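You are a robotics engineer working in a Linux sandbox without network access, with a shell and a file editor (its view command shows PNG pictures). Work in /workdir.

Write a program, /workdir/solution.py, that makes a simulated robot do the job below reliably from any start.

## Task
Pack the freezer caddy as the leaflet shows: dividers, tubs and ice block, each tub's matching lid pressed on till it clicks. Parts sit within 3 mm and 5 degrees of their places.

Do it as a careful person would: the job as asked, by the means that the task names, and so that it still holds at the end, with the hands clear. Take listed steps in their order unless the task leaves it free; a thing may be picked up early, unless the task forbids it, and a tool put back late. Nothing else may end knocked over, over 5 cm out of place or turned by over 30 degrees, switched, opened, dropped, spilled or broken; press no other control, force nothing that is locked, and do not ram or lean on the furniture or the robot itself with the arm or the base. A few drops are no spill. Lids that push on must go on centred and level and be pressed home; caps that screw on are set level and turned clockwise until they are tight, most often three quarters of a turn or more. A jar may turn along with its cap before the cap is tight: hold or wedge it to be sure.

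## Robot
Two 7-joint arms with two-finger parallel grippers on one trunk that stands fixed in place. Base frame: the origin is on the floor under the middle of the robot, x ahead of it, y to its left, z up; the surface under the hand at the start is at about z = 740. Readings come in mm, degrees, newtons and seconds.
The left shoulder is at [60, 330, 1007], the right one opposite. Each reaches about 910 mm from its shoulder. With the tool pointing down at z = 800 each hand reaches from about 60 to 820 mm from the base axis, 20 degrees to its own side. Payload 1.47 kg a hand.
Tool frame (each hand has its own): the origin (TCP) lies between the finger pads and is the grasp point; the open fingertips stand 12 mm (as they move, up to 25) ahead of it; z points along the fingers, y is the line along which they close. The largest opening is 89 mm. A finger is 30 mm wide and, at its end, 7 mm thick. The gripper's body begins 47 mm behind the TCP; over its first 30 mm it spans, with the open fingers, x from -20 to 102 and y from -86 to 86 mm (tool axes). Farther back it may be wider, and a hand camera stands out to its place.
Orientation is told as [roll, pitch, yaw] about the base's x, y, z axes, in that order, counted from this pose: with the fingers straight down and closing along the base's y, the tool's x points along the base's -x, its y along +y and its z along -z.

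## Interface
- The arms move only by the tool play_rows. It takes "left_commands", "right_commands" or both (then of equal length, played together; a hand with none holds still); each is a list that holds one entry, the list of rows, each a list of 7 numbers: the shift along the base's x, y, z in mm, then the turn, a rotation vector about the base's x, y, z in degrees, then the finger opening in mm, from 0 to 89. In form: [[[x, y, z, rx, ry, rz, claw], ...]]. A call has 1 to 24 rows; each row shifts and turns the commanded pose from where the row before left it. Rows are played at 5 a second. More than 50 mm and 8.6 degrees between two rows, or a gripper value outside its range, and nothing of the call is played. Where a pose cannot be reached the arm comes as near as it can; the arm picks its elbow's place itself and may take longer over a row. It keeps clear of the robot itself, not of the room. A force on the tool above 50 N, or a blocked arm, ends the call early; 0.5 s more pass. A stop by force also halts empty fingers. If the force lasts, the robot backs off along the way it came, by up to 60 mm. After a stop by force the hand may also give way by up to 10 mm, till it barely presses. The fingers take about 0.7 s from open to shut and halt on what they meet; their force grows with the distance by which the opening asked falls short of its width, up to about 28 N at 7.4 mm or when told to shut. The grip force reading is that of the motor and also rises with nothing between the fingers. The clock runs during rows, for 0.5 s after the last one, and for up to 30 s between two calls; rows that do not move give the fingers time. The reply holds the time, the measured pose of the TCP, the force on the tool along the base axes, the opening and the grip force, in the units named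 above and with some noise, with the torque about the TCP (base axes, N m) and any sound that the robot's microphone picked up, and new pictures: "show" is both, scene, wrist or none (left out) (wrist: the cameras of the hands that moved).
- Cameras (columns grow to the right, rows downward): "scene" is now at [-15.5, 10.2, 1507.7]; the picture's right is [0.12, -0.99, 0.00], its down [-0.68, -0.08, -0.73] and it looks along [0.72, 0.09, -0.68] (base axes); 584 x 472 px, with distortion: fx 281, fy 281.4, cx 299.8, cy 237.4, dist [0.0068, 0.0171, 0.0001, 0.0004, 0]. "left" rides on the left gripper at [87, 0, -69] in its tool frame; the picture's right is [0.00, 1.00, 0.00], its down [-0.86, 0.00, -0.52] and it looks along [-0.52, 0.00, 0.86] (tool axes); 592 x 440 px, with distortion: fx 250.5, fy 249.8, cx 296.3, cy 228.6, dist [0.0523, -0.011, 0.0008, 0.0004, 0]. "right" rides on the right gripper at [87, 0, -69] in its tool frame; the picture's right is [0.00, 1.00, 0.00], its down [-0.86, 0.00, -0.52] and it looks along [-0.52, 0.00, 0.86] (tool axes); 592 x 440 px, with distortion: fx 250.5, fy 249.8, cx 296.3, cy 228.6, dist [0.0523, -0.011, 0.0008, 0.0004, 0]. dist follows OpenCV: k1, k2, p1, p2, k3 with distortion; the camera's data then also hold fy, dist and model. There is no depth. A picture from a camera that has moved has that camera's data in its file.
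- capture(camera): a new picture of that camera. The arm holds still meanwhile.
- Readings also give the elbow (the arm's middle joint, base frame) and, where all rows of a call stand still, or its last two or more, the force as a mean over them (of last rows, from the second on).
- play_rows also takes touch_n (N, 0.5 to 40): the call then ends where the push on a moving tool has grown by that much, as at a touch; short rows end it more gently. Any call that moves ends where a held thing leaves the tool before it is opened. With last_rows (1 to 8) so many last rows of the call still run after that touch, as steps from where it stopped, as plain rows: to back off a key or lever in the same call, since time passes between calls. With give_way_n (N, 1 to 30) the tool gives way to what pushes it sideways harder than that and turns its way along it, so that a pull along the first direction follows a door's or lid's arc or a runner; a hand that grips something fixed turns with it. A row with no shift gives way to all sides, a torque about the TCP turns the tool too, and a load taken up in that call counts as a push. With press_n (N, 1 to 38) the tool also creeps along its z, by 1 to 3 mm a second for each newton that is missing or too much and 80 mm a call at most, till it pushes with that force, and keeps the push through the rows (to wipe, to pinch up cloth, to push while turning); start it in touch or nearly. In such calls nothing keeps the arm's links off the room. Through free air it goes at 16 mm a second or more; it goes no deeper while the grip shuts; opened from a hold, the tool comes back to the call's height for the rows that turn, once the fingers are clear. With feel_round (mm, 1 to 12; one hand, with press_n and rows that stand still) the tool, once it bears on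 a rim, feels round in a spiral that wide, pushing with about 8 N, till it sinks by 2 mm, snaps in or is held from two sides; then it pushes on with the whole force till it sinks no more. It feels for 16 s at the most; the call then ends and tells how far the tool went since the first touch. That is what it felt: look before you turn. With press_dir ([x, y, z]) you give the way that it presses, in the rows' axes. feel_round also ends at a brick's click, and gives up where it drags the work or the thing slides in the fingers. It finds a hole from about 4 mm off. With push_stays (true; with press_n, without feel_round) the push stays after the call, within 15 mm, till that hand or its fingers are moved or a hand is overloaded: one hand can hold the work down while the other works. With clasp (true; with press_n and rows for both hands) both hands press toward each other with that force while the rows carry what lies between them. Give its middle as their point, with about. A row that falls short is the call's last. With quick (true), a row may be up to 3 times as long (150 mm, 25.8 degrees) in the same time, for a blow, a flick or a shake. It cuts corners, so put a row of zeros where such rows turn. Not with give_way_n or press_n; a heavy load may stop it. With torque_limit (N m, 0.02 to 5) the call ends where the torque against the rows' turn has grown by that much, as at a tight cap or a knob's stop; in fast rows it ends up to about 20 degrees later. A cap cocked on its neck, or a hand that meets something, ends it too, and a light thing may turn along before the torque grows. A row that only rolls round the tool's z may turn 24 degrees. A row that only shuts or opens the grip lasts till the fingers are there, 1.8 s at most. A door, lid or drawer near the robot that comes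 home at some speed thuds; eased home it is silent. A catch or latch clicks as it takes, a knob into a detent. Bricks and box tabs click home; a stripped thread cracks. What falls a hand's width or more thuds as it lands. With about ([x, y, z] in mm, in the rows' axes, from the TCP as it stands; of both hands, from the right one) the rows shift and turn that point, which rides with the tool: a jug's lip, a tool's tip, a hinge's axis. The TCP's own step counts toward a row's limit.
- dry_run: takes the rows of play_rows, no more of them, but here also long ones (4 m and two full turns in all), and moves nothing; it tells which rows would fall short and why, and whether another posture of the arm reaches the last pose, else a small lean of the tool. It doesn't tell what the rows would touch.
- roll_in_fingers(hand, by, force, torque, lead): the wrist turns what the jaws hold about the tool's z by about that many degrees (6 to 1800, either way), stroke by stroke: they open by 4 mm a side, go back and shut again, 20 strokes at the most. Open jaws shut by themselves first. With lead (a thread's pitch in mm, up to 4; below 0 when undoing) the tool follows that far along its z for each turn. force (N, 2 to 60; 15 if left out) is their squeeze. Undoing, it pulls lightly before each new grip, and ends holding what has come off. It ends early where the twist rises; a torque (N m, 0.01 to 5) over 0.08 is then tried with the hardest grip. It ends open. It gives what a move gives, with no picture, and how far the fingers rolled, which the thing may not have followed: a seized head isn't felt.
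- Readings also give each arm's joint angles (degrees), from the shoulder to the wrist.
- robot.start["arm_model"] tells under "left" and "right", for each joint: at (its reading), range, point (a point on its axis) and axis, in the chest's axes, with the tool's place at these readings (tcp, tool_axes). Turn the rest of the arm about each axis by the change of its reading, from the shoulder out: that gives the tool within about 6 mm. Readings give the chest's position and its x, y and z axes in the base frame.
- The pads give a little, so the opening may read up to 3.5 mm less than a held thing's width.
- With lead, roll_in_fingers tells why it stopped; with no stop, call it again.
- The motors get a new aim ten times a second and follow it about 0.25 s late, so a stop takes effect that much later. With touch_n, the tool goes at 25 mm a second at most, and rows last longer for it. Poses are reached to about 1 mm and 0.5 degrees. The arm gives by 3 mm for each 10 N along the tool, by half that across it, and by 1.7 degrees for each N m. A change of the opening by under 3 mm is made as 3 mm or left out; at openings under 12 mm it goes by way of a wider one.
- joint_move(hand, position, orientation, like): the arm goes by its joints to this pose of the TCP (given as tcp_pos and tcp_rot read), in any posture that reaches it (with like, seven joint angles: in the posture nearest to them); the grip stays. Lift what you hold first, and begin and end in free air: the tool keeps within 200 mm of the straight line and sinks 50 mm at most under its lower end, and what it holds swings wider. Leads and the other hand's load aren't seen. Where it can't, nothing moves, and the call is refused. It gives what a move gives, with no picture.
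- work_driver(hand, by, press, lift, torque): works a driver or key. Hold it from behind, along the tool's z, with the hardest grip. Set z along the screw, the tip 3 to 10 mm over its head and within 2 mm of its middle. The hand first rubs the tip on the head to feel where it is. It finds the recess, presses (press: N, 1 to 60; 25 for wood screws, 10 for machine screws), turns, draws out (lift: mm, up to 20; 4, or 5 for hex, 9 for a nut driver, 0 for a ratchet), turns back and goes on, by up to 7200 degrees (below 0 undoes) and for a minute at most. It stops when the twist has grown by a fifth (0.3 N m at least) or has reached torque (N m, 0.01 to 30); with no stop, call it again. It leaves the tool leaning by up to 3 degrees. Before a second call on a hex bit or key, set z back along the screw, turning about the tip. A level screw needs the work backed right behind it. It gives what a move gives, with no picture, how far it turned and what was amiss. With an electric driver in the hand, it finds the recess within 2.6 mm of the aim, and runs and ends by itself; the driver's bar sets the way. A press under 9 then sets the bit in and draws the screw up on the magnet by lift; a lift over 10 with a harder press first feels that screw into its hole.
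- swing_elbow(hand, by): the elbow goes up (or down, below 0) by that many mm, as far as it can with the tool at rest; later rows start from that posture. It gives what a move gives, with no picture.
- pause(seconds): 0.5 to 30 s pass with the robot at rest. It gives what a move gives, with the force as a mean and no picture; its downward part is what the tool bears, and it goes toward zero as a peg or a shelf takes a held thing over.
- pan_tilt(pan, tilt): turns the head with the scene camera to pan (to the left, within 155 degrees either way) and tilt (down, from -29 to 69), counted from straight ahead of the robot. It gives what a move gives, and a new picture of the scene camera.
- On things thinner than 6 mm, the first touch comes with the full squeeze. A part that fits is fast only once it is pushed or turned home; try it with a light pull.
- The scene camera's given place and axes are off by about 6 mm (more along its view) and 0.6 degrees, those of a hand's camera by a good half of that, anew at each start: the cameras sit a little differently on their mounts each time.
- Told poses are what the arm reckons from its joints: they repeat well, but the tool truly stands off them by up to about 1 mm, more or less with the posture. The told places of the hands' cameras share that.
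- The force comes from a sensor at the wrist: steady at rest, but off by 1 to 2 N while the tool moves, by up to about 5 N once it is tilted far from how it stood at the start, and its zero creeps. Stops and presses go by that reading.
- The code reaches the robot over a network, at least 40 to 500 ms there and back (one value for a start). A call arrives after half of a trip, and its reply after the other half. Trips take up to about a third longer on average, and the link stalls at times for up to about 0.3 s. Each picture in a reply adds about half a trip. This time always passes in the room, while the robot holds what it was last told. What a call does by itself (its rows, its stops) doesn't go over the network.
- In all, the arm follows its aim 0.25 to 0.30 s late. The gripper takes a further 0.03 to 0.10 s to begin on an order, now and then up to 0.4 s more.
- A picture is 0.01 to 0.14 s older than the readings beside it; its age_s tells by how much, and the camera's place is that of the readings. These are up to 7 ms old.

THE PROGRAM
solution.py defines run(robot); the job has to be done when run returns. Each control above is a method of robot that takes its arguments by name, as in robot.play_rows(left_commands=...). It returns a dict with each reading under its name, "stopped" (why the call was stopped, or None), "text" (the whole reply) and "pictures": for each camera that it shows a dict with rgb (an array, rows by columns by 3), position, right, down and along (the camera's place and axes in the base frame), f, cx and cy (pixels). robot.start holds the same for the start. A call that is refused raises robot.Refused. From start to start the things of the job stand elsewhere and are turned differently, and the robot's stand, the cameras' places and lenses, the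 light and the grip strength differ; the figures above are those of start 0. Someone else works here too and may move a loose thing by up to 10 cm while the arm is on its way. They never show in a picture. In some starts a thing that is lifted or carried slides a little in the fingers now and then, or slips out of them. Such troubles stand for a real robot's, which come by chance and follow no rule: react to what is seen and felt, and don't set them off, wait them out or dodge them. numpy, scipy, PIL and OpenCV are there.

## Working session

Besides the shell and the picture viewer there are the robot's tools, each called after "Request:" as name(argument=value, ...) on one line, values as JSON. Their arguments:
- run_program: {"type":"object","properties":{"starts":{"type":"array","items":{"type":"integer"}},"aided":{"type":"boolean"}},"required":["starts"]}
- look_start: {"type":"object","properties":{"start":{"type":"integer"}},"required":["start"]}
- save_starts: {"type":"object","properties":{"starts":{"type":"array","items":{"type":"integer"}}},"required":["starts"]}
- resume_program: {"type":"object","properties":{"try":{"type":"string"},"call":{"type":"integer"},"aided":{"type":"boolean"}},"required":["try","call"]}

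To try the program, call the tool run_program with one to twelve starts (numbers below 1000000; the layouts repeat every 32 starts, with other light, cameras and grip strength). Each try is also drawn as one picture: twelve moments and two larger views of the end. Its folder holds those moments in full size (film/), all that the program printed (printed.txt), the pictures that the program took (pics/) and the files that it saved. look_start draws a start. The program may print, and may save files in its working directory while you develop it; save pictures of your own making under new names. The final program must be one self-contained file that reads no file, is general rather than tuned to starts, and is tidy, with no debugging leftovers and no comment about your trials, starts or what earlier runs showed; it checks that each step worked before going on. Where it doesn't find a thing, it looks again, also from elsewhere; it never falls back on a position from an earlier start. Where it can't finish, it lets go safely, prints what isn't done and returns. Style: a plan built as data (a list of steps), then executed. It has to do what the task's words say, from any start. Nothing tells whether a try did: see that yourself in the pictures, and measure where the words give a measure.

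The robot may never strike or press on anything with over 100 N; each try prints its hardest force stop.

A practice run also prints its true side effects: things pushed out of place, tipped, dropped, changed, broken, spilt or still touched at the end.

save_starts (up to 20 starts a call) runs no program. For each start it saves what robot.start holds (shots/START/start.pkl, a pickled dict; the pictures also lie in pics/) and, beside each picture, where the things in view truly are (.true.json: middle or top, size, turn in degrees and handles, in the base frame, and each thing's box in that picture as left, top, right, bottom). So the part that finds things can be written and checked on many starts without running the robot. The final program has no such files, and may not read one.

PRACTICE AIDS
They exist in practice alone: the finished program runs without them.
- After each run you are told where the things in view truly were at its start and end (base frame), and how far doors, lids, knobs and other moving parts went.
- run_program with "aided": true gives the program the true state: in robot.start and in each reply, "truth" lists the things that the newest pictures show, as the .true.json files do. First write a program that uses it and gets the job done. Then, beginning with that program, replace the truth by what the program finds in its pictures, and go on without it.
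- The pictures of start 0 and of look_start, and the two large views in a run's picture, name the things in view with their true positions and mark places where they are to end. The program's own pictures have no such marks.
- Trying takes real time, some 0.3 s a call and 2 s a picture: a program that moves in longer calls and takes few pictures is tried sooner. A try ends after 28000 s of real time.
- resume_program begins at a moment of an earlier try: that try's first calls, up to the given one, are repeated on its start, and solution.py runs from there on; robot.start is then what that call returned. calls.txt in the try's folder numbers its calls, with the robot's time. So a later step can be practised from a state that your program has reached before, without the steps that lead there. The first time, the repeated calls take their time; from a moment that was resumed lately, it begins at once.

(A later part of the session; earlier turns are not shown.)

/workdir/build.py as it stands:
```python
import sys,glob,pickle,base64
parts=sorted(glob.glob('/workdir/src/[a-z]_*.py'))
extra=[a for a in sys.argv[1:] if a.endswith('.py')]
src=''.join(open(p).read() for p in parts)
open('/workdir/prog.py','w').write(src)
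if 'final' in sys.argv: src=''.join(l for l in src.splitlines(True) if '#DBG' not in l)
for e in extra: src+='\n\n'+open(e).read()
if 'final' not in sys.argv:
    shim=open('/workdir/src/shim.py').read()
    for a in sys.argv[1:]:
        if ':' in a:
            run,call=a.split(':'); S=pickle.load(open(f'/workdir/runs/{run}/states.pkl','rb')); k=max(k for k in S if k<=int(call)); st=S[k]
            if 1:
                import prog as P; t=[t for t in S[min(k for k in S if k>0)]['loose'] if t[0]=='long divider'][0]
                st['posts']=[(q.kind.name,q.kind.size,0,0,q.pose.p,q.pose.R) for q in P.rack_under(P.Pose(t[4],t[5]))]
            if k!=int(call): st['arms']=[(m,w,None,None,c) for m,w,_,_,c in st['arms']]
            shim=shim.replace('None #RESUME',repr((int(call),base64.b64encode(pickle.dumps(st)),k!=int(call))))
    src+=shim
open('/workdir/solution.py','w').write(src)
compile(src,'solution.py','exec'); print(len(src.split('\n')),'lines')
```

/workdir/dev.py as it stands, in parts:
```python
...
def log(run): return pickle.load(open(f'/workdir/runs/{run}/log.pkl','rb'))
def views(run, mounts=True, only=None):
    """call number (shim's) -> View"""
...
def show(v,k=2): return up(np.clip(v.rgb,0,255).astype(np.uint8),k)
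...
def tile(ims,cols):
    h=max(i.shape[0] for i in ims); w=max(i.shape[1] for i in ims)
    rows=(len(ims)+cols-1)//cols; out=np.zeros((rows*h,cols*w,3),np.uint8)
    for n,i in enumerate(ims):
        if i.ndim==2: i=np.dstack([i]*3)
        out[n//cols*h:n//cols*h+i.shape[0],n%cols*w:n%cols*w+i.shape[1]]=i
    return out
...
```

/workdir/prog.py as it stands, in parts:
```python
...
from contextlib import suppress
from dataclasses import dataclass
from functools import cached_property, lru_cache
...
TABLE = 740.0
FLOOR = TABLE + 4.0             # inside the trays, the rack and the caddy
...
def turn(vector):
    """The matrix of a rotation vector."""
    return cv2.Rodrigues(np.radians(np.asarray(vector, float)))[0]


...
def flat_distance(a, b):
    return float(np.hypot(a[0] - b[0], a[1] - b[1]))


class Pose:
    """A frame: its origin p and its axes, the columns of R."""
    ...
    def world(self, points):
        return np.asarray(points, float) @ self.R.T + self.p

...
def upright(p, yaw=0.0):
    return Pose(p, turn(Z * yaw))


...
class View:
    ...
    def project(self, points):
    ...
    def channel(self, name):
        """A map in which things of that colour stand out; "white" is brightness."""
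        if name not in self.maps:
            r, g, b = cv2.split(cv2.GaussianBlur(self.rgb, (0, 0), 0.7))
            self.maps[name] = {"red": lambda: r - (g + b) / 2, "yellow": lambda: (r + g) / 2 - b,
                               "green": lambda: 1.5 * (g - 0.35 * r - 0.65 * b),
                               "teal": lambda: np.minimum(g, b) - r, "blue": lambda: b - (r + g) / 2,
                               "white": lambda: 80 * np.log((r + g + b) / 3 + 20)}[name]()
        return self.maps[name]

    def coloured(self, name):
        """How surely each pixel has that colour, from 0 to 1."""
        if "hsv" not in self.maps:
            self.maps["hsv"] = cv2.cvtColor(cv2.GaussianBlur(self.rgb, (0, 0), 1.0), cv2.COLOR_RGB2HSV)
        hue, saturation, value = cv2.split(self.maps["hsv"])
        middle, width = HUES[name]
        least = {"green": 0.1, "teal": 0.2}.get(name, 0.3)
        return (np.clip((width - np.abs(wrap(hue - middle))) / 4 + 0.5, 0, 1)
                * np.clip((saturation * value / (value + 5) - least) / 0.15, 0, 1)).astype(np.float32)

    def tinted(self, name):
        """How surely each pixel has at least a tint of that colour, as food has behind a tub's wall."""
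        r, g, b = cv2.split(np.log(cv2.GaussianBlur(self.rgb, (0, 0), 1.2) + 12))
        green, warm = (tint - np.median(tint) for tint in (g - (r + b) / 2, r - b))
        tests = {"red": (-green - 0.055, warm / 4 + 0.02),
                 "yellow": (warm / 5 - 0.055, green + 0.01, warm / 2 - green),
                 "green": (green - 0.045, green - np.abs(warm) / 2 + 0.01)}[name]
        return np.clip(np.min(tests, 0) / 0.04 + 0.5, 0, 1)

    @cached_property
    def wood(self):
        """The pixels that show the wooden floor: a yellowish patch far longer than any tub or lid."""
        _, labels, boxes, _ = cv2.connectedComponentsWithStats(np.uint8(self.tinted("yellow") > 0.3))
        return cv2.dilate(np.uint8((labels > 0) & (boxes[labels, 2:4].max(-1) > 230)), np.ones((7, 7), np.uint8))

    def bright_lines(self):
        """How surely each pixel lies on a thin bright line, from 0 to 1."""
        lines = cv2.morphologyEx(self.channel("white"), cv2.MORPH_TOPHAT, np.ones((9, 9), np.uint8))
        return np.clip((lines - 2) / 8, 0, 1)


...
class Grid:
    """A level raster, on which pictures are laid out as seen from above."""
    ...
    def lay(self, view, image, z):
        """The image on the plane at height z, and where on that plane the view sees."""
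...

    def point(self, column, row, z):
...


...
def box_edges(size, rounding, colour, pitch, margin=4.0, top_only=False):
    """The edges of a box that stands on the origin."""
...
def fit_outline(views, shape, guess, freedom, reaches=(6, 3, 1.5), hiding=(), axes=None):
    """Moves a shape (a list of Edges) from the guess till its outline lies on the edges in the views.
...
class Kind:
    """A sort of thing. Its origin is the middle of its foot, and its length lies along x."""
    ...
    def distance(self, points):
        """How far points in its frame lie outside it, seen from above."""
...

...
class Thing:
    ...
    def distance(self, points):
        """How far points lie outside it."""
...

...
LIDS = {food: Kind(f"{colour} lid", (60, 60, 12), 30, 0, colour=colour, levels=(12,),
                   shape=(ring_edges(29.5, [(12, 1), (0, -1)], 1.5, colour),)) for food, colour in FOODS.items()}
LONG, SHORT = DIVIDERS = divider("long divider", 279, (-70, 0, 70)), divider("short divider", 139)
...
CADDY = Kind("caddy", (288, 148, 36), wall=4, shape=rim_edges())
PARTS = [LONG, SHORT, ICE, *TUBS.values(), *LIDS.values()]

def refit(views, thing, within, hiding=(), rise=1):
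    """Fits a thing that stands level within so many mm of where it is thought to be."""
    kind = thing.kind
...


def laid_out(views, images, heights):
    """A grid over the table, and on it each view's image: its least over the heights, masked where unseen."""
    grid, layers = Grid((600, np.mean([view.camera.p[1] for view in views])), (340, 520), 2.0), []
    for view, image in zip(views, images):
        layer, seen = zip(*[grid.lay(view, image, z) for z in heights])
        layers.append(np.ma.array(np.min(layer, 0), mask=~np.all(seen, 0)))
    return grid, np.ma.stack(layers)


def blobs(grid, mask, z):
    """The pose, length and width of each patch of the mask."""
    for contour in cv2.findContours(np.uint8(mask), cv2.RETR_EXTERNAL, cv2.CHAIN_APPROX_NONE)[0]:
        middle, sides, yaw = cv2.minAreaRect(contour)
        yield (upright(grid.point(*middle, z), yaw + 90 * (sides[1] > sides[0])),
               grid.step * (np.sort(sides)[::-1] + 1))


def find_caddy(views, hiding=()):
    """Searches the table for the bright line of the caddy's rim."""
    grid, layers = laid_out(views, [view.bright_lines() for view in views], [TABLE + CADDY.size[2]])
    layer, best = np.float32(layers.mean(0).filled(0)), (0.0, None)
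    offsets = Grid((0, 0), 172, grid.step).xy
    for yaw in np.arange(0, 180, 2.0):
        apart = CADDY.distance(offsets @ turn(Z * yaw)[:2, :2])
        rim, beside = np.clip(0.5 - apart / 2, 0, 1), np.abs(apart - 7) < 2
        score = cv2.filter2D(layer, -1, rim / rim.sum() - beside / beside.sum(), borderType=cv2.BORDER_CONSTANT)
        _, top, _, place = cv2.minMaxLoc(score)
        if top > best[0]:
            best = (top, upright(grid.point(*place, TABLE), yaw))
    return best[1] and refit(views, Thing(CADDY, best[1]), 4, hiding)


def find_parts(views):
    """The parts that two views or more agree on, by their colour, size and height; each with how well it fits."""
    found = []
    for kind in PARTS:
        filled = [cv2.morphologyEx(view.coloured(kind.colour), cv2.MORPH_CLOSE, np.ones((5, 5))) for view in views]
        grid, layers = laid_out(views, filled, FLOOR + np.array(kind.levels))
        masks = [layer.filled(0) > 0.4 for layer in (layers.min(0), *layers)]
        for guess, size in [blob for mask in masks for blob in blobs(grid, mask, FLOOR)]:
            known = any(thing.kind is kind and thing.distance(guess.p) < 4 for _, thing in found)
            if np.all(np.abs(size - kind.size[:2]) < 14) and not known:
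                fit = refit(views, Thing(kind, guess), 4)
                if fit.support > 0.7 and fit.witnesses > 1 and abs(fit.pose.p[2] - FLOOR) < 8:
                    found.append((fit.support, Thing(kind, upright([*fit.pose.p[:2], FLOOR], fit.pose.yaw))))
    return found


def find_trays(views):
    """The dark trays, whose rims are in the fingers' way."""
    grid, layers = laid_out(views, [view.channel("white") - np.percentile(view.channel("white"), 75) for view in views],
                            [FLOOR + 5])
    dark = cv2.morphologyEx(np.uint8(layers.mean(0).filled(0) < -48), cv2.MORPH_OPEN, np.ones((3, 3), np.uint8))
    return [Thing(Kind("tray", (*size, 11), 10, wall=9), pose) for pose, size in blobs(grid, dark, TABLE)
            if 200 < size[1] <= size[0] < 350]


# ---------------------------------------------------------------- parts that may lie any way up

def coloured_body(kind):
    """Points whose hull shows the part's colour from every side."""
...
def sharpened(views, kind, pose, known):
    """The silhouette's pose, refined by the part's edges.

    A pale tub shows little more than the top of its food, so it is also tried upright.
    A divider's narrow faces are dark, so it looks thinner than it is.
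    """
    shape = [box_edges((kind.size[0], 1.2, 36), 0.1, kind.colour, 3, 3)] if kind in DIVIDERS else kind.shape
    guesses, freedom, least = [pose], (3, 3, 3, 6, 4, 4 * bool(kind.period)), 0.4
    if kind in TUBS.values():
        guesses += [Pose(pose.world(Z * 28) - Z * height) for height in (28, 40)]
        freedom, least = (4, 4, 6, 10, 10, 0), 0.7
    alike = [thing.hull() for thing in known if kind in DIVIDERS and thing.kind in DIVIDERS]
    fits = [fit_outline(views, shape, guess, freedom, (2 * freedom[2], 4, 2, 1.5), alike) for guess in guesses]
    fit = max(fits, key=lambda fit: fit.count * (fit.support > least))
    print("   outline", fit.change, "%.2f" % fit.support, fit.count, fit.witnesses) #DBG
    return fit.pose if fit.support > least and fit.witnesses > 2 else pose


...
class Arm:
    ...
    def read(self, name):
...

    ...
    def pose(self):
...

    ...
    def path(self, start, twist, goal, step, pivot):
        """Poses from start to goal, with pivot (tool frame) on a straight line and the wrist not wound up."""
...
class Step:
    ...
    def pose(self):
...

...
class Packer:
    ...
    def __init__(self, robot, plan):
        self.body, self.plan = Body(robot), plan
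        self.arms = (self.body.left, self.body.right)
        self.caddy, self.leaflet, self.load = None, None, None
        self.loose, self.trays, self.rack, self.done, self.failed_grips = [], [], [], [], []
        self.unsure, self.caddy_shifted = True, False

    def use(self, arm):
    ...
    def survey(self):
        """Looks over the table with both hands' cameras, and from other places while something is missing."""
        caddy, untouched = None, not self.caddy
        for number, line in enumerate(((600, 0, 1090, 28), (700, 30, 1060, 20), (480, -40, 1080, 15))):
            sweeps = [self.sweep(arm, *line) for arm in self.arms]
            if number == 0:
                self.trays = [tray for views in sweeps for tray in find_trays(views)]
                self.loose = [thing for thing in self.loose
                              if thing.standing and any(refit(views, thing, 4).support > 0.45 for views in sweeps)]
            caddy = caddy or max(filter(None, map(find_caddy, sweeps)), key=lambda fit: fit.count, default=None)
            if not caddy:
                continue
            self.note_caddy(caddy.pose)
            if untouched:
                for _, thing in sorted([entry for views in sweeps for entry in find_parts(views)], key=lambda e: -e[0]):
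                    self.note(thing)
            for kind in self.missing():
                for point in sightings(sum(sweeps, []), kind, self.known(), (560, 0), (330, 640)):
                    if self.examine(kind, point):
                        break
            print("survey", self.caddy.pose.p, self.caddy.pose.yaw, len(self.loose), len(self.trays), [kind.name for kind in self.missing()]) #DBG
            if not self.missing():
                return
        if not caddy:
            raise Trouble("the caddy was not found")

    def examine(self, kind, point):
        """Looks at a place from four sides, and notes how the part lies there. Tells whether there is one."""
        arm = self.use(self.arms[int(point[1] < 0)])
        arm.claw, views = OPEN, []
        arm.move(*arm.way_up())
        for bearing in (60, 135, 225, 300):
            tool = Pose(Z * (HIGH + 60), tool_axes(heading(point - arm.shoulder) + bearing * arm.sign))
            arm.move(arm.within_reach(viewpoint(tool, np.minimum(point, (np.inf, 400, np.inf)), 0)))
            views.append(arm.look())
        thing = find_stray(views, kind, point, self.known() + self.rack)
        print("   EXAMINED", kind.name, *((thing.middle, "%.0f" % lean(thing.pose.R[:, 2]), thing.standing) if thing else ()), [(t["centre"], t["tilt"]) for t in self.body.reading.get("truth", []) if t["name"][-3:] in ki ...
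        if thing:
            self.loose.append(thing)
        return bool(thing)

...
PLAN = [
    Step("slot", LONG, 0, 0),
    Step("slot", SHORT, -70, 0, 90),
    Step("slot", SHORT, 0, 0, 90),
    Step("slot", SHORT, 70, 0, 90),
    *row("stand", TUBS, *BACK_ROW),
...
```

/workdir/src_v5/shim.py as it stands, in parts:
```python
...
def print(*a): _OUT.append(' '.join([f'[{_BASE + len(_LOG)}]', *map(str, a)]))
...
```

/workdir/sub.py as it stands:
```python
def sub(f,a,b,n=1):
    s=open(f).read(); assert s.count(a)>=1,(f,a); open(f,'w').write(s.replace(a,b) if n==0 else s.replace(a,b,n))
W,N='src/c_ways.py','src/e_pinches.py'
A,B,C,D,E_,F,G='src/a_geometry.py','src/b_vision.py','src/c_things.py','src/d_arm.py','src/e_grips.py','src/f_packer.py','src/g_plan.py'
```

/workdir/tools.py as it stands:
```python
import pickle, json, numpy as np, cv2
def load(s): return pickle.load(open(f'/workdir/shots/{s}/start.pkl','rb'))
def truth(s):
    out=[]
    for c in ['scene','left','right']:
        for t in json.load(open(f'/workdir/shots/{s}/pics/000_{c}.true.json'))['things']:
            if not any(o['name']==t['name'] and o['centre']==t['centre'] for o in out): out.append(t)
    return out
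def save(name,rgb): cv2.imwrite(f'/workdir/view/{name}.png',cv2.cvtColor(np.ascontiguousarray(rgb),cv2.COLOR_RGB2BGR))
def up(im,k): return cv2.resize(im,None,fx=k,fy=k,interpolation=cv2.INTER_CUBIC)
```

```bash
cd /workdir && cat m23.py && python3 m23.py lid 025_start112 025_start115 025_start121 029_start59 029_start64 028_start49 028_start51 029_start57 2>&1 | cut -c1-150 > /tmp/before.txt; python3 - <<'EOF'
from sub import *
sub(B,'''    def coloured(self, name):
        """How surely each pixel has that colour, from 0 to 1."""
        if "hsv" not in self.maps:
            self.maps["hsv"] = cv2.cvtColor(cv2.GaussianBlur(self.rgb, (0, 0), 1.0), cv2.COLOR_RGB2HSV)
        hue, saturation, value = cv2.split(self.maps["hsv"])
''','''    @cached_property
    def hsv(self):
        return cv2.split(cv2.cvtColor(cv2.GaussianBlur(self.rgb, (0, 0), 1.0), cv2.COLOR_RGB2HSV))

    def coloured(self, name):
        """How surely each pixel has that colour, from 0 to 1."""
        hue, saturation, value = self.hsv
''')
sub(B,'''        """The pixels that show the wooden floor: a yellowish patch far longer than any tub or lid."""
        _, labels, boxes, _ = cv2.connectedComponentsWithStats(np.uint8(self.tinted("yellow") > 0.3))
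''','''        """The pixels that show wood: a patch that is browner than a lid and far longer than a tub."""
        brown = (self.tinted("yellow") > 0.3) & (self.hsv[0] < 36)
        _, labels, boxes, _ = cv2.connectedComponentsWithStats(cv2.morphologyEx(np.uint8(brown), cv2.MORPH_OPEN, np.ones((3, 3))))
''')
sub(B,'''        brown = (self.tinted("yellow") > 0.3) & (self.hsv[0] < 36)
        _, labels, boxes, _ = cv2.connectedComponentsWithStats(cv2.morphologyEx(np.uint8(brown), cv2.MORPH_OPEN, np.ones((3, 3))))
''','''        brown = np.uint8((self.tinted("yellow") > 0.3) & (self.hsv[0] < 36))
        _, labels, boxes, _ = cv2.connectedComponentsWithStats(cv2.morphologyEx(brown, cv2.MORPH_OPEN, np.ones((3, 3))))
''')
sub(C,'''        filled = [cv2.morphologyEx(view.coloured(kind.colour), cv2.MORPH_CLOSE, np.ones((5, 5))) for view in views]
''','''        filled = [cv2.morphologyEx(view.coloured(kind.colour) * (1 - view.wood), cv2.MORPH_CLOSE, np.ones((5, 5)))
                  for view in views]
''')
sub(W,'''        freedom, least = (4, 4, 6, 10, 10, 0), 0.7
''','''        freedom, least = (4, 4, 6, 10, 10, 0), 0.7
    if kind in LIDS.values():
        guesses.append(Pose(pose.world(Z * 6) - Z * 6))
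''')
sub(W,'''    A pale tub shows little more than the top of its food, so it is also tried upright.
''','''    Round parts are also tried upright, since a pale tub shows little more than the top of its food.
''')
sub(F,'''        self.unsure, self.caddy_shifted = True, False
''','''        self.unsure, self.caddy_shifted, self.surveys = True, False, 0
''')
sub(F,'''        caddy, untouched = None, not self.caddy
''','''        caddy, untouched = None, not self.caddy
        self.surveys += 1
''')
sub(F,'''        """Looks at a place from four sides, and notes how the part lies there. Tells whether there is one."""
''','''        """Looks at a place from four sides, and notes how the part lies there. Tells whether there is one.

        The sides change from one survey to the next.
        """
''')
sub(F,'''        for bearing in (60, 135, 225, 300):
''','''        for bearing in np.add((60, 135, 225, 300), 15 * (self.surveys % 3 - 1)):
''')
EOF
python3 build.py; python3 m23.py lid 025_start112 025_start115 025_start121 029_start59 029_start64 028_start49 028_start51 029_start57 2>&1 | cut -c1-150 > /tmp/after.txt; wc -l /tmp/before.txt; diff /tmp/before.txt /tmp/after.txt | head -50
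```

```text
# find_stray on the recorded examine cases: m23.py WORD RUN...
from ex import *
import sys,time
out=[]; prog.print=lambda *a: out.append(a)
for run in sys.argv[2:]:
    seen=set()
    for g in cases(run,sys.argv[1]):
        t=g['truth']; key=t and (tuple(t['centre']),t['tilt'])
        if key and key in seen: continue
        seen.add(key); out.clear(); t0=time.time()
        th=find_stray(g['views'],g['kind'],g['point'],g['known'])
        sil=[a[0].split()[1:] for a in out if 'silh' in a[0]]; mk=[np.round(a[1][0],0) for a in out if 'marks' in a[0]]; ol=[a[2] for a in out if 'outline' in a[0]]
        print(g['name'][1:].replace('_start','_'),g['kind'].name[:5],'T',t and (*np.int32(t['centre']).tolist(),t['tilt']),'was',g['got'] and g['got'][1],'->',th and '%.0f %.0f %.0f l%.0f %s'%(*th.middle,lean(th.pose.R[:,2]),'S'*int(th.standing)),*sum(sil,[]),*ol,*mk,flush=True)
1907 lines
27 /tmp/before.txt
4c4
< 25_121:387 red l T (524, -249, 755, 18) was 17 -> 525 -249 754 l17  0.94 0.53 0.99 8.0
---
> 25_121:387 red l T (524, -249, 755, 18) was 17 -> 525 -249 754 l17  0.94 0.53 1.00 8.0
12c12
< 29_59:323 red l T None was 0 -> 360 -239 746 l0 S 0.92 0.49 0.93 -2.0
---
> 29_59:323 red l T None was 0 -> 360 -239 746 l0 S 0.92 0.49 0.94 8.0
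14,15c14,15
< 29_64:490 green T None was 4 -> 548 -181 753 l4  0.99 0.59 0.99 -2.0
< 29_64:510 green T None was 0 -> 362 -1 746 l0 S 0.92 0.50 0.99 8.0
---
> 29_64:490 green T None was 4 -> 548 -181 753 l4  0.99 0.59 1.00 8.0
> 29_64:510 green T None was 0 -> 362 -1 746 l0 S 0.92 0.50 1.00 8.0
20,27c20,27
< 29_57:75 yello T None was 38 -> 598 -487 753 l38  0.61 0.68 0.56 8.0
< 29_57:103 yello T None was 35 -> 598 -486 752 l35  0.61 0.68 0.59 8.0
< 29_57:132 yello T None was 39 -> 598 -487 753 l39  0.60 0.68 0.56 8.0
< 29_57:161 yello T None was 40 -> 598 -487 753 l40  0.61 0.68 0.57 8.0
< 29_57:190 yello T None was 37 -> 598 -487 753 l37  0.61 0.67 0.58 8.0
< 29_57:219 yello T None was 36 -> 598 -486 752 l36  0.60 0.68 0.58 -0.0
< 29_57:248 yello T None was 40 -> 598 -487 753 l40  0.61 0.67 0.55 8.0
< 29_57:277 yello T None was 35 -> 598 -487 753 l37  0.61 0.71 0.58 -3.0
---
> 29_57:75 yello T None was 38 -> 599 -485 750 l0 S 0.99 0.74 0.97 8.0
> 29_57:103 yello T None was 35 -> 599 -485 750 l0 S 1.00 0.74 0.98 8.0
> 29_57:132 yello T None was 39 -> 599 -485 750 l0 S 1.00 0.74 0.98 -3.0
> 29_57:161 yello T None was 40 -> 599 -485 750 l0 S 0.99 0.74 0.97 8.0
> 29_57:190 yello T None was 37 -> 598 -485 750 l0 S 1.00 0.74 0.98 8.0
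> 29_57:219 yello T None was 36 -> 599 -485 750 l0 S 1.00 0.75 0.98 -3.0
> 29_57:248 yello T None was 40 -> 599 -485 750 l0 S 0.99 0.74 0.97 8.0
> 29_57:277 yello T None was 35 -> 598 -485 750 l0 S 1.00 0.74 0.97 8.0
```

```bash
cd /workdir && cat > m36.py <<'EOF'
# find_parts on the first sweeps of logged runs
from dev import *
import sys
need=Counter(s.kind.name for s in PLAN if s.skill!='check')
for b in sys.argv[1:]:
  res=[]
  for r in sorted(glob.glob(f'runs/{b}_*')):
    run=os.path.basename(r); L=log(run); caps=[i+1 for i,(n,k,e) in enumerate(L[:90]) if n=='capture']; nc=18 if b in('022','024') else 22
    V=list(views(run,only=caps[nc:nc+8]).values()); loose=[]; sweeps=[V[:4],V[4:]]
    for s,t in sorted([e for vs in sweeps for e in find_parts(vs)],key=lambda e:-e[0]):
        if all(o.distance(t.pose.p+Z)>6 for o,_ in loose): loose.append((t,s))
    got=Counter(t.kind.name for t,_ in loose); trays=[t for vs in sweeps for t in find_trays(vs)]
    res.append('%s:%.2f%s%s%s'%(run.split('start')[1],min(s for _,s in loose),' MISS%s'%dict(need-got) if need-got else '',' EXTRA%s'%dict(got-need) if got-need else '',' trays%s'%[(np.int32(t.pose.p[:2]).tolist(),np.int32(t.kind.size[:2]).tolist()) for t in trays] if len(trays)!=2 else ''))
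  print(b,*res,flush=True)
EOF
(python3 m36.py 022 025 > /tmp/a.txt & python3 m36.py 028 029 026 > /tmp/b.txt; wait); cat /tmp/a.txt /tmp/b.txt
```

```text
022 32:0.76 33:0.92 trays[([685, 273], [286, 268]), ([673, 224], [304, 206]), ([627, -396], [290, 276])] 34:0.91 trays[([667, 411], [306, 280]), ([649, -168], [289, 205]), ([648, -211], [289, 272])] 35:0.97 trays[([646, -270], [289, 275])] 36:0.91 trays[([677, 469], [309, 284]), ([643, -166], [290, 238]), ([645, -193], [289, 276])] 37:0.84 38:0.75 39:0.84 40:0.78 41:0.90 42:0.95 trays[([609, 460], [290, 279]), ([597, -150], [288, 242]), ([595, -175], [290, 271])] 43:0.86
025 112:0.84 113:0.94 114:0.94 115:0.91 116:0.85 117:0.82 118:0.96 trays[([620, 418], [311, 286]), ([595, -181], [292, 200]), ([591, -222], [290, 272])] 119:0.91 120:0.94 121:0.91 trays[([606, 255], [291, 280]), ([607, 217], [292, 220]), ([605, -389], [290, 278])] 122:0.92 123:0.87 trays[([627, 331], [274, 252])]
028 44:0.89 45:0.97 trays[([655, 500], [299, 295])] 46:0.94 47:0.90 48:0.86 49:0.87 50:0.88 51:0.92 52:0.90 53:0.81 54:0.94 55:0.93
029 56:0.93 57:0.90 trays[([606, 244], [310, 290]), ([605, 212], [292, 218]), ([603, -387], [290, 281])] 58:0.89 59:0.90 trays[([603, 332], [297, 275])] 60:0.88 61:0.95 62:0.87 63:0.89 64:0.95 trays[([652, -257], [291, 274])] 65:0.94 66:0.93 67:0.91
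026 103:0.94 105:0.91 106:0.93 110:0.89 trays[([602, -232], [290, 274])] 124:0.89 125:0.97 126:0.95 trays[([611, 461], [295, 284]), ([602, -173], [289, 246]), ([601, -192], [296, 272])] 127:0.94 128:0.96 trays[([651, -257], [290, 274])] 129:0.91 130:0.94 trays[([665, 407], [306, 292]), ([648, -169], [291, 207]), ([651, -209], [290, 276])] 131:0.93
```

```bash
cd /workdir && cat > m37.py <<'EOF'
from dev import *
import sys
ims=[]
for run,h in (('022_start35',0),('025_start123',1),('028_start45',1),('029_start59',1),('029_start64',0),('026_start110',0),('026_start128',0),('029_start57',1)):
    L=log(run); caps=[i+1 for i,(n,k,e) in enumerate(L[:90]) if n=='capture']; nc=18 if run[:3]=='022' else 22
    V=list(views(run,only=caps[nc+4*h:nc+4*h+4]).values())
    grid,layers=laid_out(V,[v.channel('white')-np.percentile(v.channel('white'),75) for v in V],[FLOOR+5])
    m=layers.mean(0).filled(0); im=np.dstack([np.uint8(np.clip(m*1.5+220,0,255))]*3); im[...,0][m<-48]=200
    ims.append(cv2.resize(im,None,fx=0.66,fy=0.66,interpolation=cv2.INTER_AREA))
save('a',tile(ims,8))
EOF
python3 m37.py
```

```text
(no output)
```

View /workdir/view/a.png

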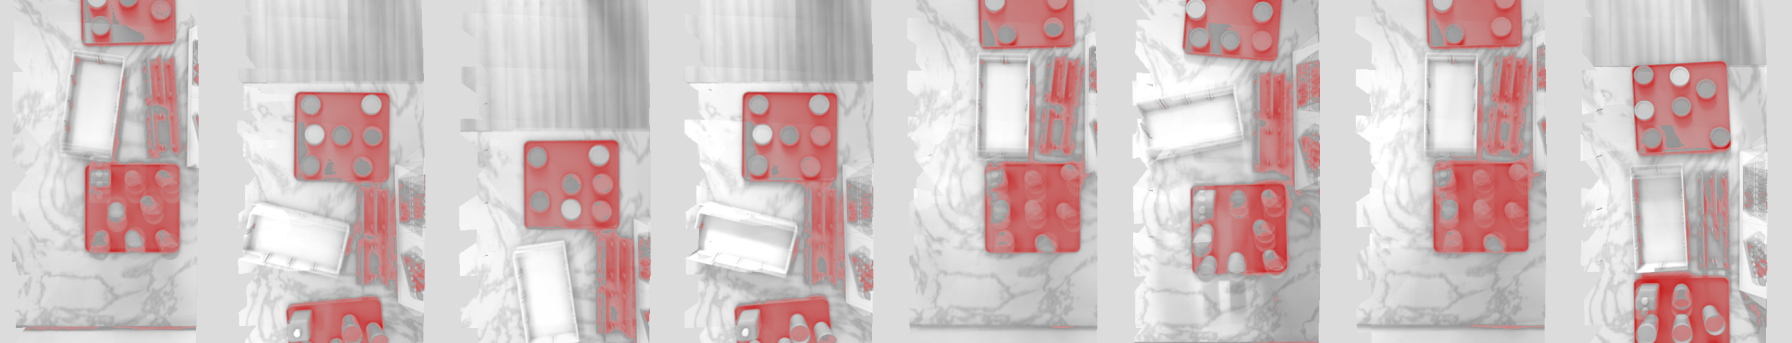

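```bash
cd /workdir && python3 - <<'EOF'
from sub import *
s=open(C).read()
a=s.index("def laid_out("); b=s.index("def blobs(")
s=s[:a]+'''def laid_out(views, images, heights, reach=520):
    """A grid over the table, and on it each view's image: its least over the heights, masked where unseen."""
    grid, layers = Grid((600, np.mean([view.camera.p[1] for view in views])), (340, reach), 2.0), []
    for view, image in zip(views, images):
        layer, seen = zip(*[grid.lay(view, image, z) for z in heights])
        layers.append(np.ma.array(np.min(layer, 0), mask=~np.all(seen, 0)))
    return grid, np.ma.stack(layers)


'''+s[b:]
a=s.index("def find_caddy("); b=s.index("def find_parts(")
s=s[:a]+'''def best_match(grid, layer, kind):
    """The pose on the table in which the layer is highest within the kind's outline against beside it, and by how much."""
    offsets, matches = Grid((0, 0), 2 * (np.hypot(*kind.size[:2]) // 4) + 12, grid.step).xy, []
    for yaw in np.arange(0, 180, 2.0):
        apart = kind.distance(offsets @ turn(Z * yaw)[:2, :2])
        within, beside = np.clip(0.5 - apart / 2, 0, 1), np.abs(apart - 7) < 2
        weights = within / within.sum() - beside / beside.sum()
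        _, score, _, place = cv2.minMaxLoc(cv2.filter2D(np.float32(layer), -1, weights, borderType=cv2.BORDER_CONSTANT))
        matches.append((upright(grid.point(*place, TABLE), yaw), score))
    return max(matches, key=lambda match: match[1])


def find_caddy(views, hiding=()):
    """Searches the table for the bright line of the caddy's rim."""
    grid, layers = laid_out(views, [view.bright_lines() for view in views], [TABLE + CADDY.size[2]])
    return refit(views, Thing(CADDY, best_match(grid, layers.mean(0).filled(0), CADDY)[0]), 4, hiding)


'''+s[b:]
a=s.index("def find_trays(")
s=s[:a]+'''def find_trays(views):
    """The two dark trays, whose rims are in the fingers' way."""
    shades = [view.channel("white") - np.percentile(view.channel("white"), 75) for view in views]
    grid, layers = laid_out(views, shades, [FLOOR + 5], reach=740)
    dark, outline, trays = layers.mean(0).filled(0) < -48, replace(TRAY, wall=0), []
    for _ in range(2):
        pose, score = best_match(grid, dark, outline)
        print("   tray", pose.p, pose.yaw, "%.2f" % score) #DBG
        trays += [Thing(TRAY, pose)] * (score > 0.35)
        dark &= outline.distance((grid.xy - pose.p[:2]) @ pose.R[:2, :2]) > 0
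    return trays
'''
s=s.replace('''PARTS = [LONG''','''TRAY = Kind("tray", (290, 274, 11), 10, wall=9)
PARTS = [LONG''')
s=s.replace('''    """The pose on the table in which the layer is highest within the kind's outline against beside it, and by how much."""
''','''    """The pose on the table in which the kind's outline stands out most in the layer, and by how much."""
''')
open(C,'w').write(s)
sub(A,"from dataclasses import dataclass","from dataclasses import dataclass, replace")
sub(F,"self.trays = [tray for views in sweeps for tray in find_trays(views)]","self.trays = find_trays(sum(sweeps, []))")
EOF
python3 build.py; cat > m38.py <<'EOF'
from dev import *
import sys,time
out=[]; P.print=lambda *a: out.append(a); ims=[]
for b in sys.argv[1:]:
  res=[]
  for r in sorted(glob.glob(f'runs/{b}*')):
    run=os.path.basename(r); L=log(run); caps=[i+1 for i,(n,k,e) in enumerate(L[:90]) if n=='capture']; nc=18 if b[:3] in('022','024') else 22
    V=list(views(run,only=caps[nc:nc+8]).values()); out.clear(); t0=time.time(); T=find_trays(V); dt=time.time()-t0
    S=pickle.load(open(r+'/states.pkl','rb')); c0=S[min(k for k in S if k>0)]['caddy']; c=max(filter(None,map(find_caddy,(V[:4],V[4:]))),key=lambda f:f.count)
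    res.append('%s:%s d%.0f'%(run.split('start')[1],'/'.join(a[-1][1:] for a in out),flat_distance(c.pose.p,c0[4])))
    for t in T:
        v=min(V,key=lambda v:abs(v.camera.p[1]-t.pose.p[1])); im=show(v,1)
        cv2.polylines(im,[np.int32(v.project(t.pose.world([(-145,-137,10.5),(145,-137,10.5),(145,137,10.5),(-145,137,10.5)])))],True,(255,0,255),1)
        ims.append(im[40:380,110:480])
  print(b,*res,'%.1fs'%dt,flush=True)
save('a',tile(ims[:15],5))
EOF
python3 m38.py 022 025 028 > /tmp/a.txt; python3 m38.py 029_start59 029_start64 026_start110 028_start45 022_start35 029_start57 026_start128 025_start123 | tr '\n' ' '; cat /tmp/a.txt
```

```text
1915 lines
029_start59 59:.72/.62 d0 5.1s 029_start64 64:.80/.80 d0 4.7s 026_start110 110:.77/.67 d0 5.0s 028_start45 45:.79/.75 d0 4.8s 022_start35 35:.83/.75 d0 4.6s 029_start57 57:.68/.67 d0 5.2s 026_start128 128:.79/.78 d0 4.2s 025_start123 123:.72/.65 d0 4.4s 022 32:.76/.71 d0 33:.80/.76 d0 34:.81/.76 d0 35:.83/.75 d0 36:.80/.75 d0 37:.78/.76 d0 38:.73/.70 d0 39:.69/.68 d0 40:.80/.79 d0 41:.84/.77 d0 42:.81/.75 d0 43:.80/.76 d0 4.2s
025 112:.88/.81 d0 113:.78/.73 d0 114:.85/.79 d0 115:.85/.82 d0 116:.82/.80 d0 117:.80/.79 d0 118:.80/.78 d0 119:.83/.79 d0 120:.83/.75 d0 121:.80/.64 d0 122:.80/.79 d0 123:.72/.65 d0 4.5s
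028 44:.81/.74 d0 45:.79/.75 d0 46:.79/.70 d0 47:.82/.80 d0 48:.86/.81 d0 49:.75/.74 d0 50:.86/.79 d0 51:.83/.73 d0 52:.83/.76 d0 53:.79/.75 d0 54:.74/.73 d0 55:.77/.71 d0 4.4s
```

View /workdir/view/a.png

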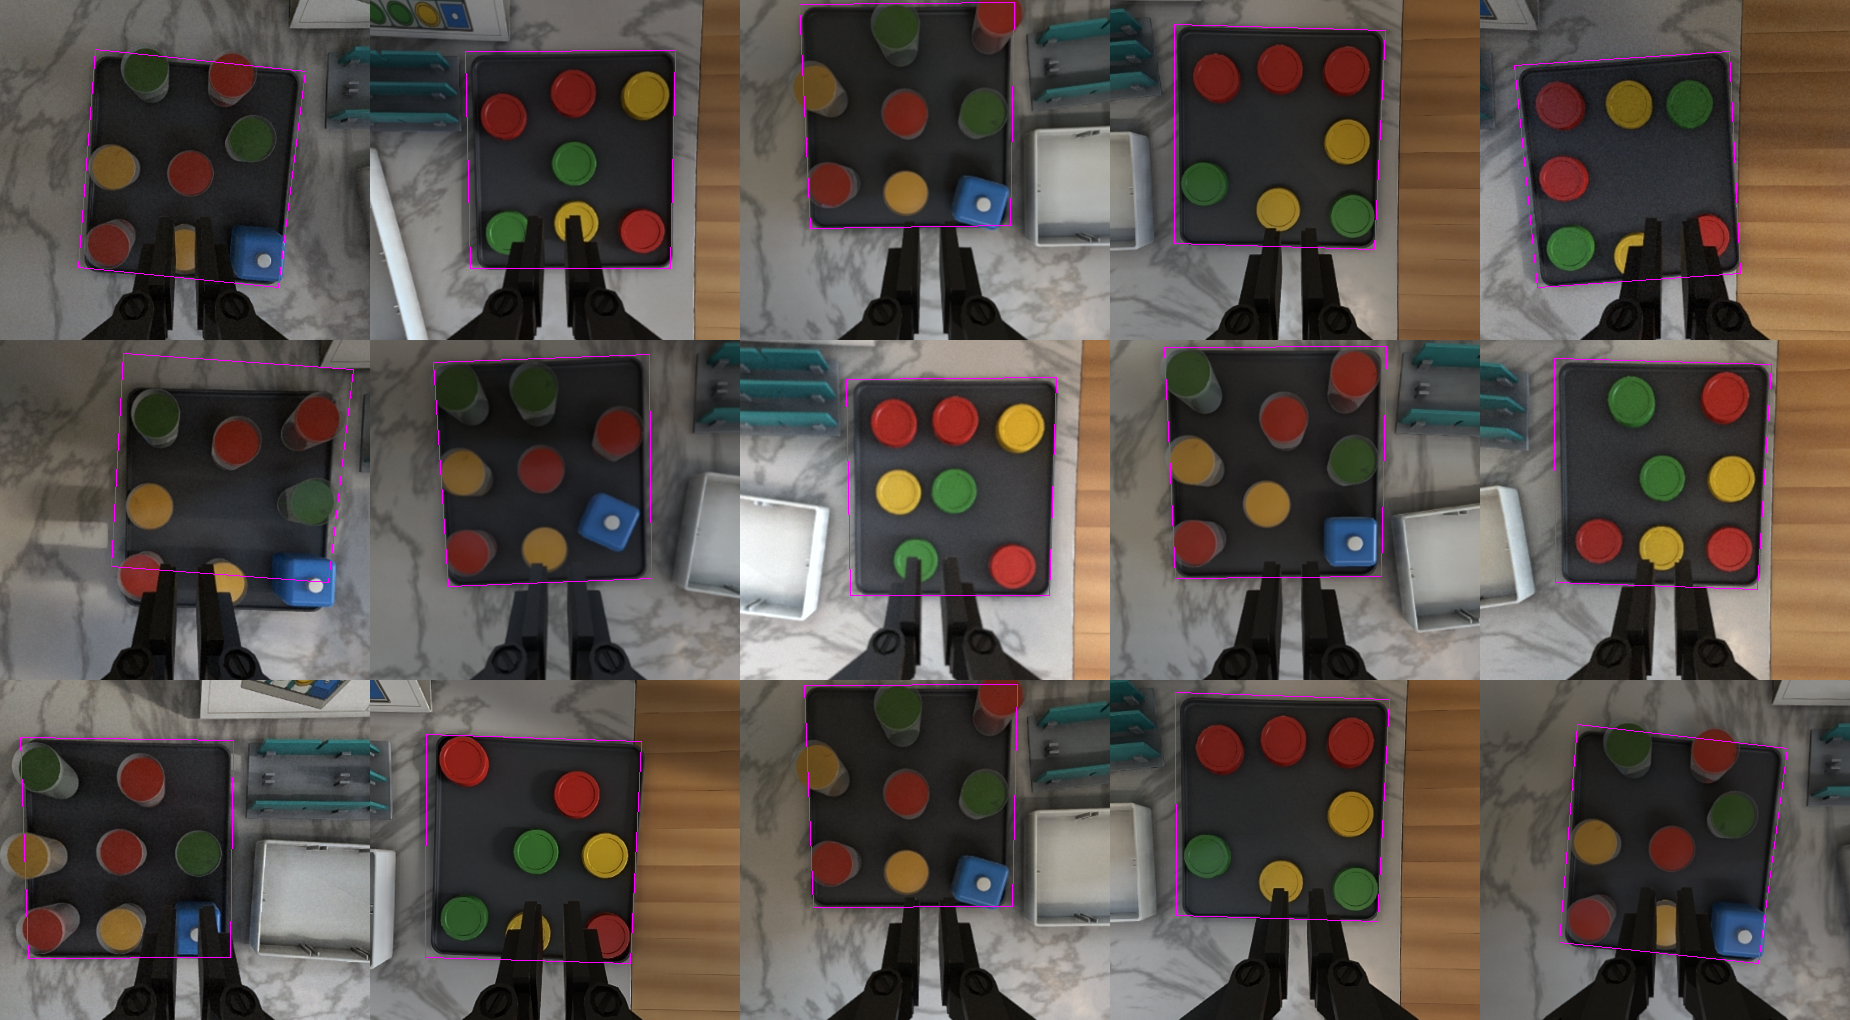

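```bash
cd /workdir && python3 - <<'EOF'
from sub import *
s=open(C).read()
a=s.index("def find_trays(")
s=s[:a]+'''def find_trays(views):
    """The two dark trays, whose rims are in the fingers' way."""
    shades = [view.channel("black") - np.percentile(view.channel("black"), 25) for view in views]
    grid, layers = laid_out(views, shades, [FLOOR + 5], reach=740)
    dark, outline, trays = np.clip(layers.mean(0).filled(0) / 100, 0, 1), replace(TRAY, wall=0), []
    for _ in range(2):
        pose, score = best_match(grid, dark, outline)
        fit = refit(views, Thing(TRAY, pose), 4)
        print("   tray", fit.change[[0, 1, 2, 5]], "%.2f" % fit.support, fit.count, "%.2f" % score) #DBG
        trays += [Thing(TRAY, upright([*fit.pose.p[:2], TABLE], fit.pose.yaw))] * (score > 0.2)
        dark *= outline.distance((grid.xy - pose.p[:2]) @ pose.R[:2, :2]) > 0
    return trays
'''
s=s.replace('TRAY = Kind("tray", (290, 274, 11), 10, wall=9)','TRAY = Kind("tray", (286, 270, 11), 10, wall=8, shape=(box_edges((286, 270, 10.5), 1, "black", 8, 16, top_only=True),))')
open(C,'w').write(s)
sub(B,'''"white": lambda: 80 * np.log((r + g + b) / 3 + 20)}[name]()''','''"white": lambda: 80 * np.log((r + g + b) / 3 + 20),
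                               "black": lambda: -self.channel("white")}[name]()''')
sub(B,'''stand out; "white" is brightness."""''','''stand out."""''')
EOF
python3 build.py; cat > m39.py <<'EOF'
from dev import *
out=[]; P.print=lambda *a: out.append(a)
for run in ('029_start59','029_start64','026_start110'):
    L=log(run); caps=[i+1 for i,(n,k,e) in enumerate(L[:90]) if n=='capture']
    V=list(views(run,only=caps[22:30]).values()); out.clear(); T=find_trays(V); print(run,[a[1:] for a in out])
    for t in T:
        res=[]
        for a in range(276,294,2):
            for b in range(262,280,2):
                f=fit_outline(V,(box_edges((a,b,10.5),1,'black',8,16,top_only=True),),t.pose,(3,3,0.1,0,0,1),(4,2)); res.append((f.count,a,b,round(f.support,2)))
        print('  ',t.pose.p,round(t.pose.yaw,1),sorted(res)[::-1][:3])
EOF
python3 m39.py
```

```text
1917 lines
029_start59 [(array([-2.04, -1.2 ,  0.37,  0.62]), '0.78', 310, '0.42'), (array([-3.5 ,  0.69, -1.77,  0.83]), '0.19', 83, '0.39')]
   [ 615.96 -300.15  740.  ] 0.6 [(365, 288, 266, 0.91), (358, 286, 266, 0.91), (356, 288, 268, 0.88)]
   [628.94 327.64 740.  ] 84.8 [(97, 278, 262, 0.25), (96, 276, 272, 0.24), (95, 276, 270, 0.24)]
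029_start64 [(array([ 0.94, -0.75,  1.5 , -1.28]), '0.82', 361, '0.47'), (array([ 0.46,  3.57, -0.09, -0.47]), '0.58', 239, '0.42')]
   [ 652.94 -258.04  740.  ] -1.3 [(441, 288, 268, 1.0), (410, 288, 270, 0.92), (408, 290, 268, 0.92)]
   [672.46 364.28 740.  ] -0.5 [(293, 288, 268, 0.71), (286, 288, 266, 0.69), (267, 286, 268, 0.65)]
026_start110 [(array([-1.81, -6.07,  0.8 ,  0.74]), '0.82', 356, '0.41'), (array([ 1.76,  0.75, -1.23,  1.22]), '0.12', 41, '0.36')]
   [ 602.62 -233.24  740.  ] 4.7 [(432, 288, 266, 0.98), (424, 288, 268, 0.96), (419, 286, 266, 0.96)]
   [657.38 428.75 740.  ] 87.2 [(64, 280, 276, 0.18), (63, 290, 272, 0.18), (62, 284, 276, 0.18)]
```

```bash
cd /workdir && python3 - <<'EOF'
from sub import *
sub(C,'TRAY = Kind("tray", (286, 270, 11), 10, wall=8, shape=(box_edges((286, 270, 10.5), 1, "black", 8, 16, top_only=True),))',
'TRAY = Kind("tray", (288, 268, 11), 10, wall=8, shape=(box_edges((288, 268, 10.5), 1, "black", 8, 16, top_only=True),))')
sub(C,'''        fit = refit(views, Thing(TRAY, pose), 4)
        print("   tray", fit.change[[0, 1, 2, 5]], "%.2f" % fit.support, fit.count, "%.2f" % score) #DBG
        trays += [Thing(TRAY, upright([*fit.pose.p[:2], TABLE], fit.pose.yaw))] * (score > 0.2)
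''','''        fits = [refit(views, Thing(TRAY, upright(pose.p, pose.yaw + yaw)), 12) for yaw in (0, 90)]
        fit = max(fits, key=lambda fit: fit.count)
        print("   tray", fit.change[[0, 1, 2, 5]], "%.2f" % score, "%.2f" % fit.support) #DBG
        trays += [Thing(TRAY, upright([*fit.pose.p[:2], TABLE], fit.pose.yaw))] * (score > 0.2)
''')
EOF
python3 build.py; sed -i 's/-145,-137/-144,-134/; s/(145,-137/(144,-134/; s/(145,137/(144,134/; s/(-145,137/(-144,134/; s/ims\[:15\]/ims[:10]/' m38.py; (python3 m38.py 022 025 > /tmp/a.txt & python3 m38.py 028 029 > /tmp/b.txt; wait); python3 m38.py 029_start59 026_start110 028_start45 029_start57 025_start121 | tr '\n' ' '; cat /tmp/a.txt /tmp/b.txt
```

```text
1918 lines
029_start59 59:.90/.31 d0 6.2s 026_start110 110:.98/.27 d0 5.2s 028_start45 45:.89/.84 d0 5.4s 029_start57 57:.73/.61 d0 6.0s 025_start121 121:.78/.96 d0 5.6s 022 32:.93/.66 d0 33:.48/.96 d0 34:.76/.33 d0 35:.00/.84 d0 36:.44/.91 d0 37:.87/.29 d0 38:.99/.33 d0 39:.92/.31 d0 40:.30/.94 d0 41:.76/.71 d0 42:.81/.72 d0 43:.85/.32 d0 5.6s
025 112:.88/.97 d0 113:.89/.33 d0 114:.91/.72 d0 115:.91/.71 d0 116:.91/.67 d0 117:.93/.27 d0 118:.93/.34 d0 119:.92/.30 d0 120:.35/.82 d0 121:.78/.96 d0 122:.00/.28 d0 123:.00/.29 d0 5.4s
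028 44:.99/.69 d0 45:.89/.84 d0 46:.88/.28 d0 47:.31/.99 d0 48:.84/.97 d0 49:.84/.30 d0 50:.74/.87 d0 51:.97/.84 d0 52:.98/.78 d0 53:.30/.00 d0 54:.89/.30 d0 55:.99/.22 d0 4.9s
029 56:.90/.31 d0 57:.73/.61 d0 58:.90/.27 d0 59:.90/.31 d0 60:.96/.79 d0 61:.95/.29 d0 62:.92/.32 d0 63:.74/.84 d0 64:.00/.29 d0 65:.22/.99 d0 66:.00/.33 d0 67:.00/.85 d0 5.1s
```

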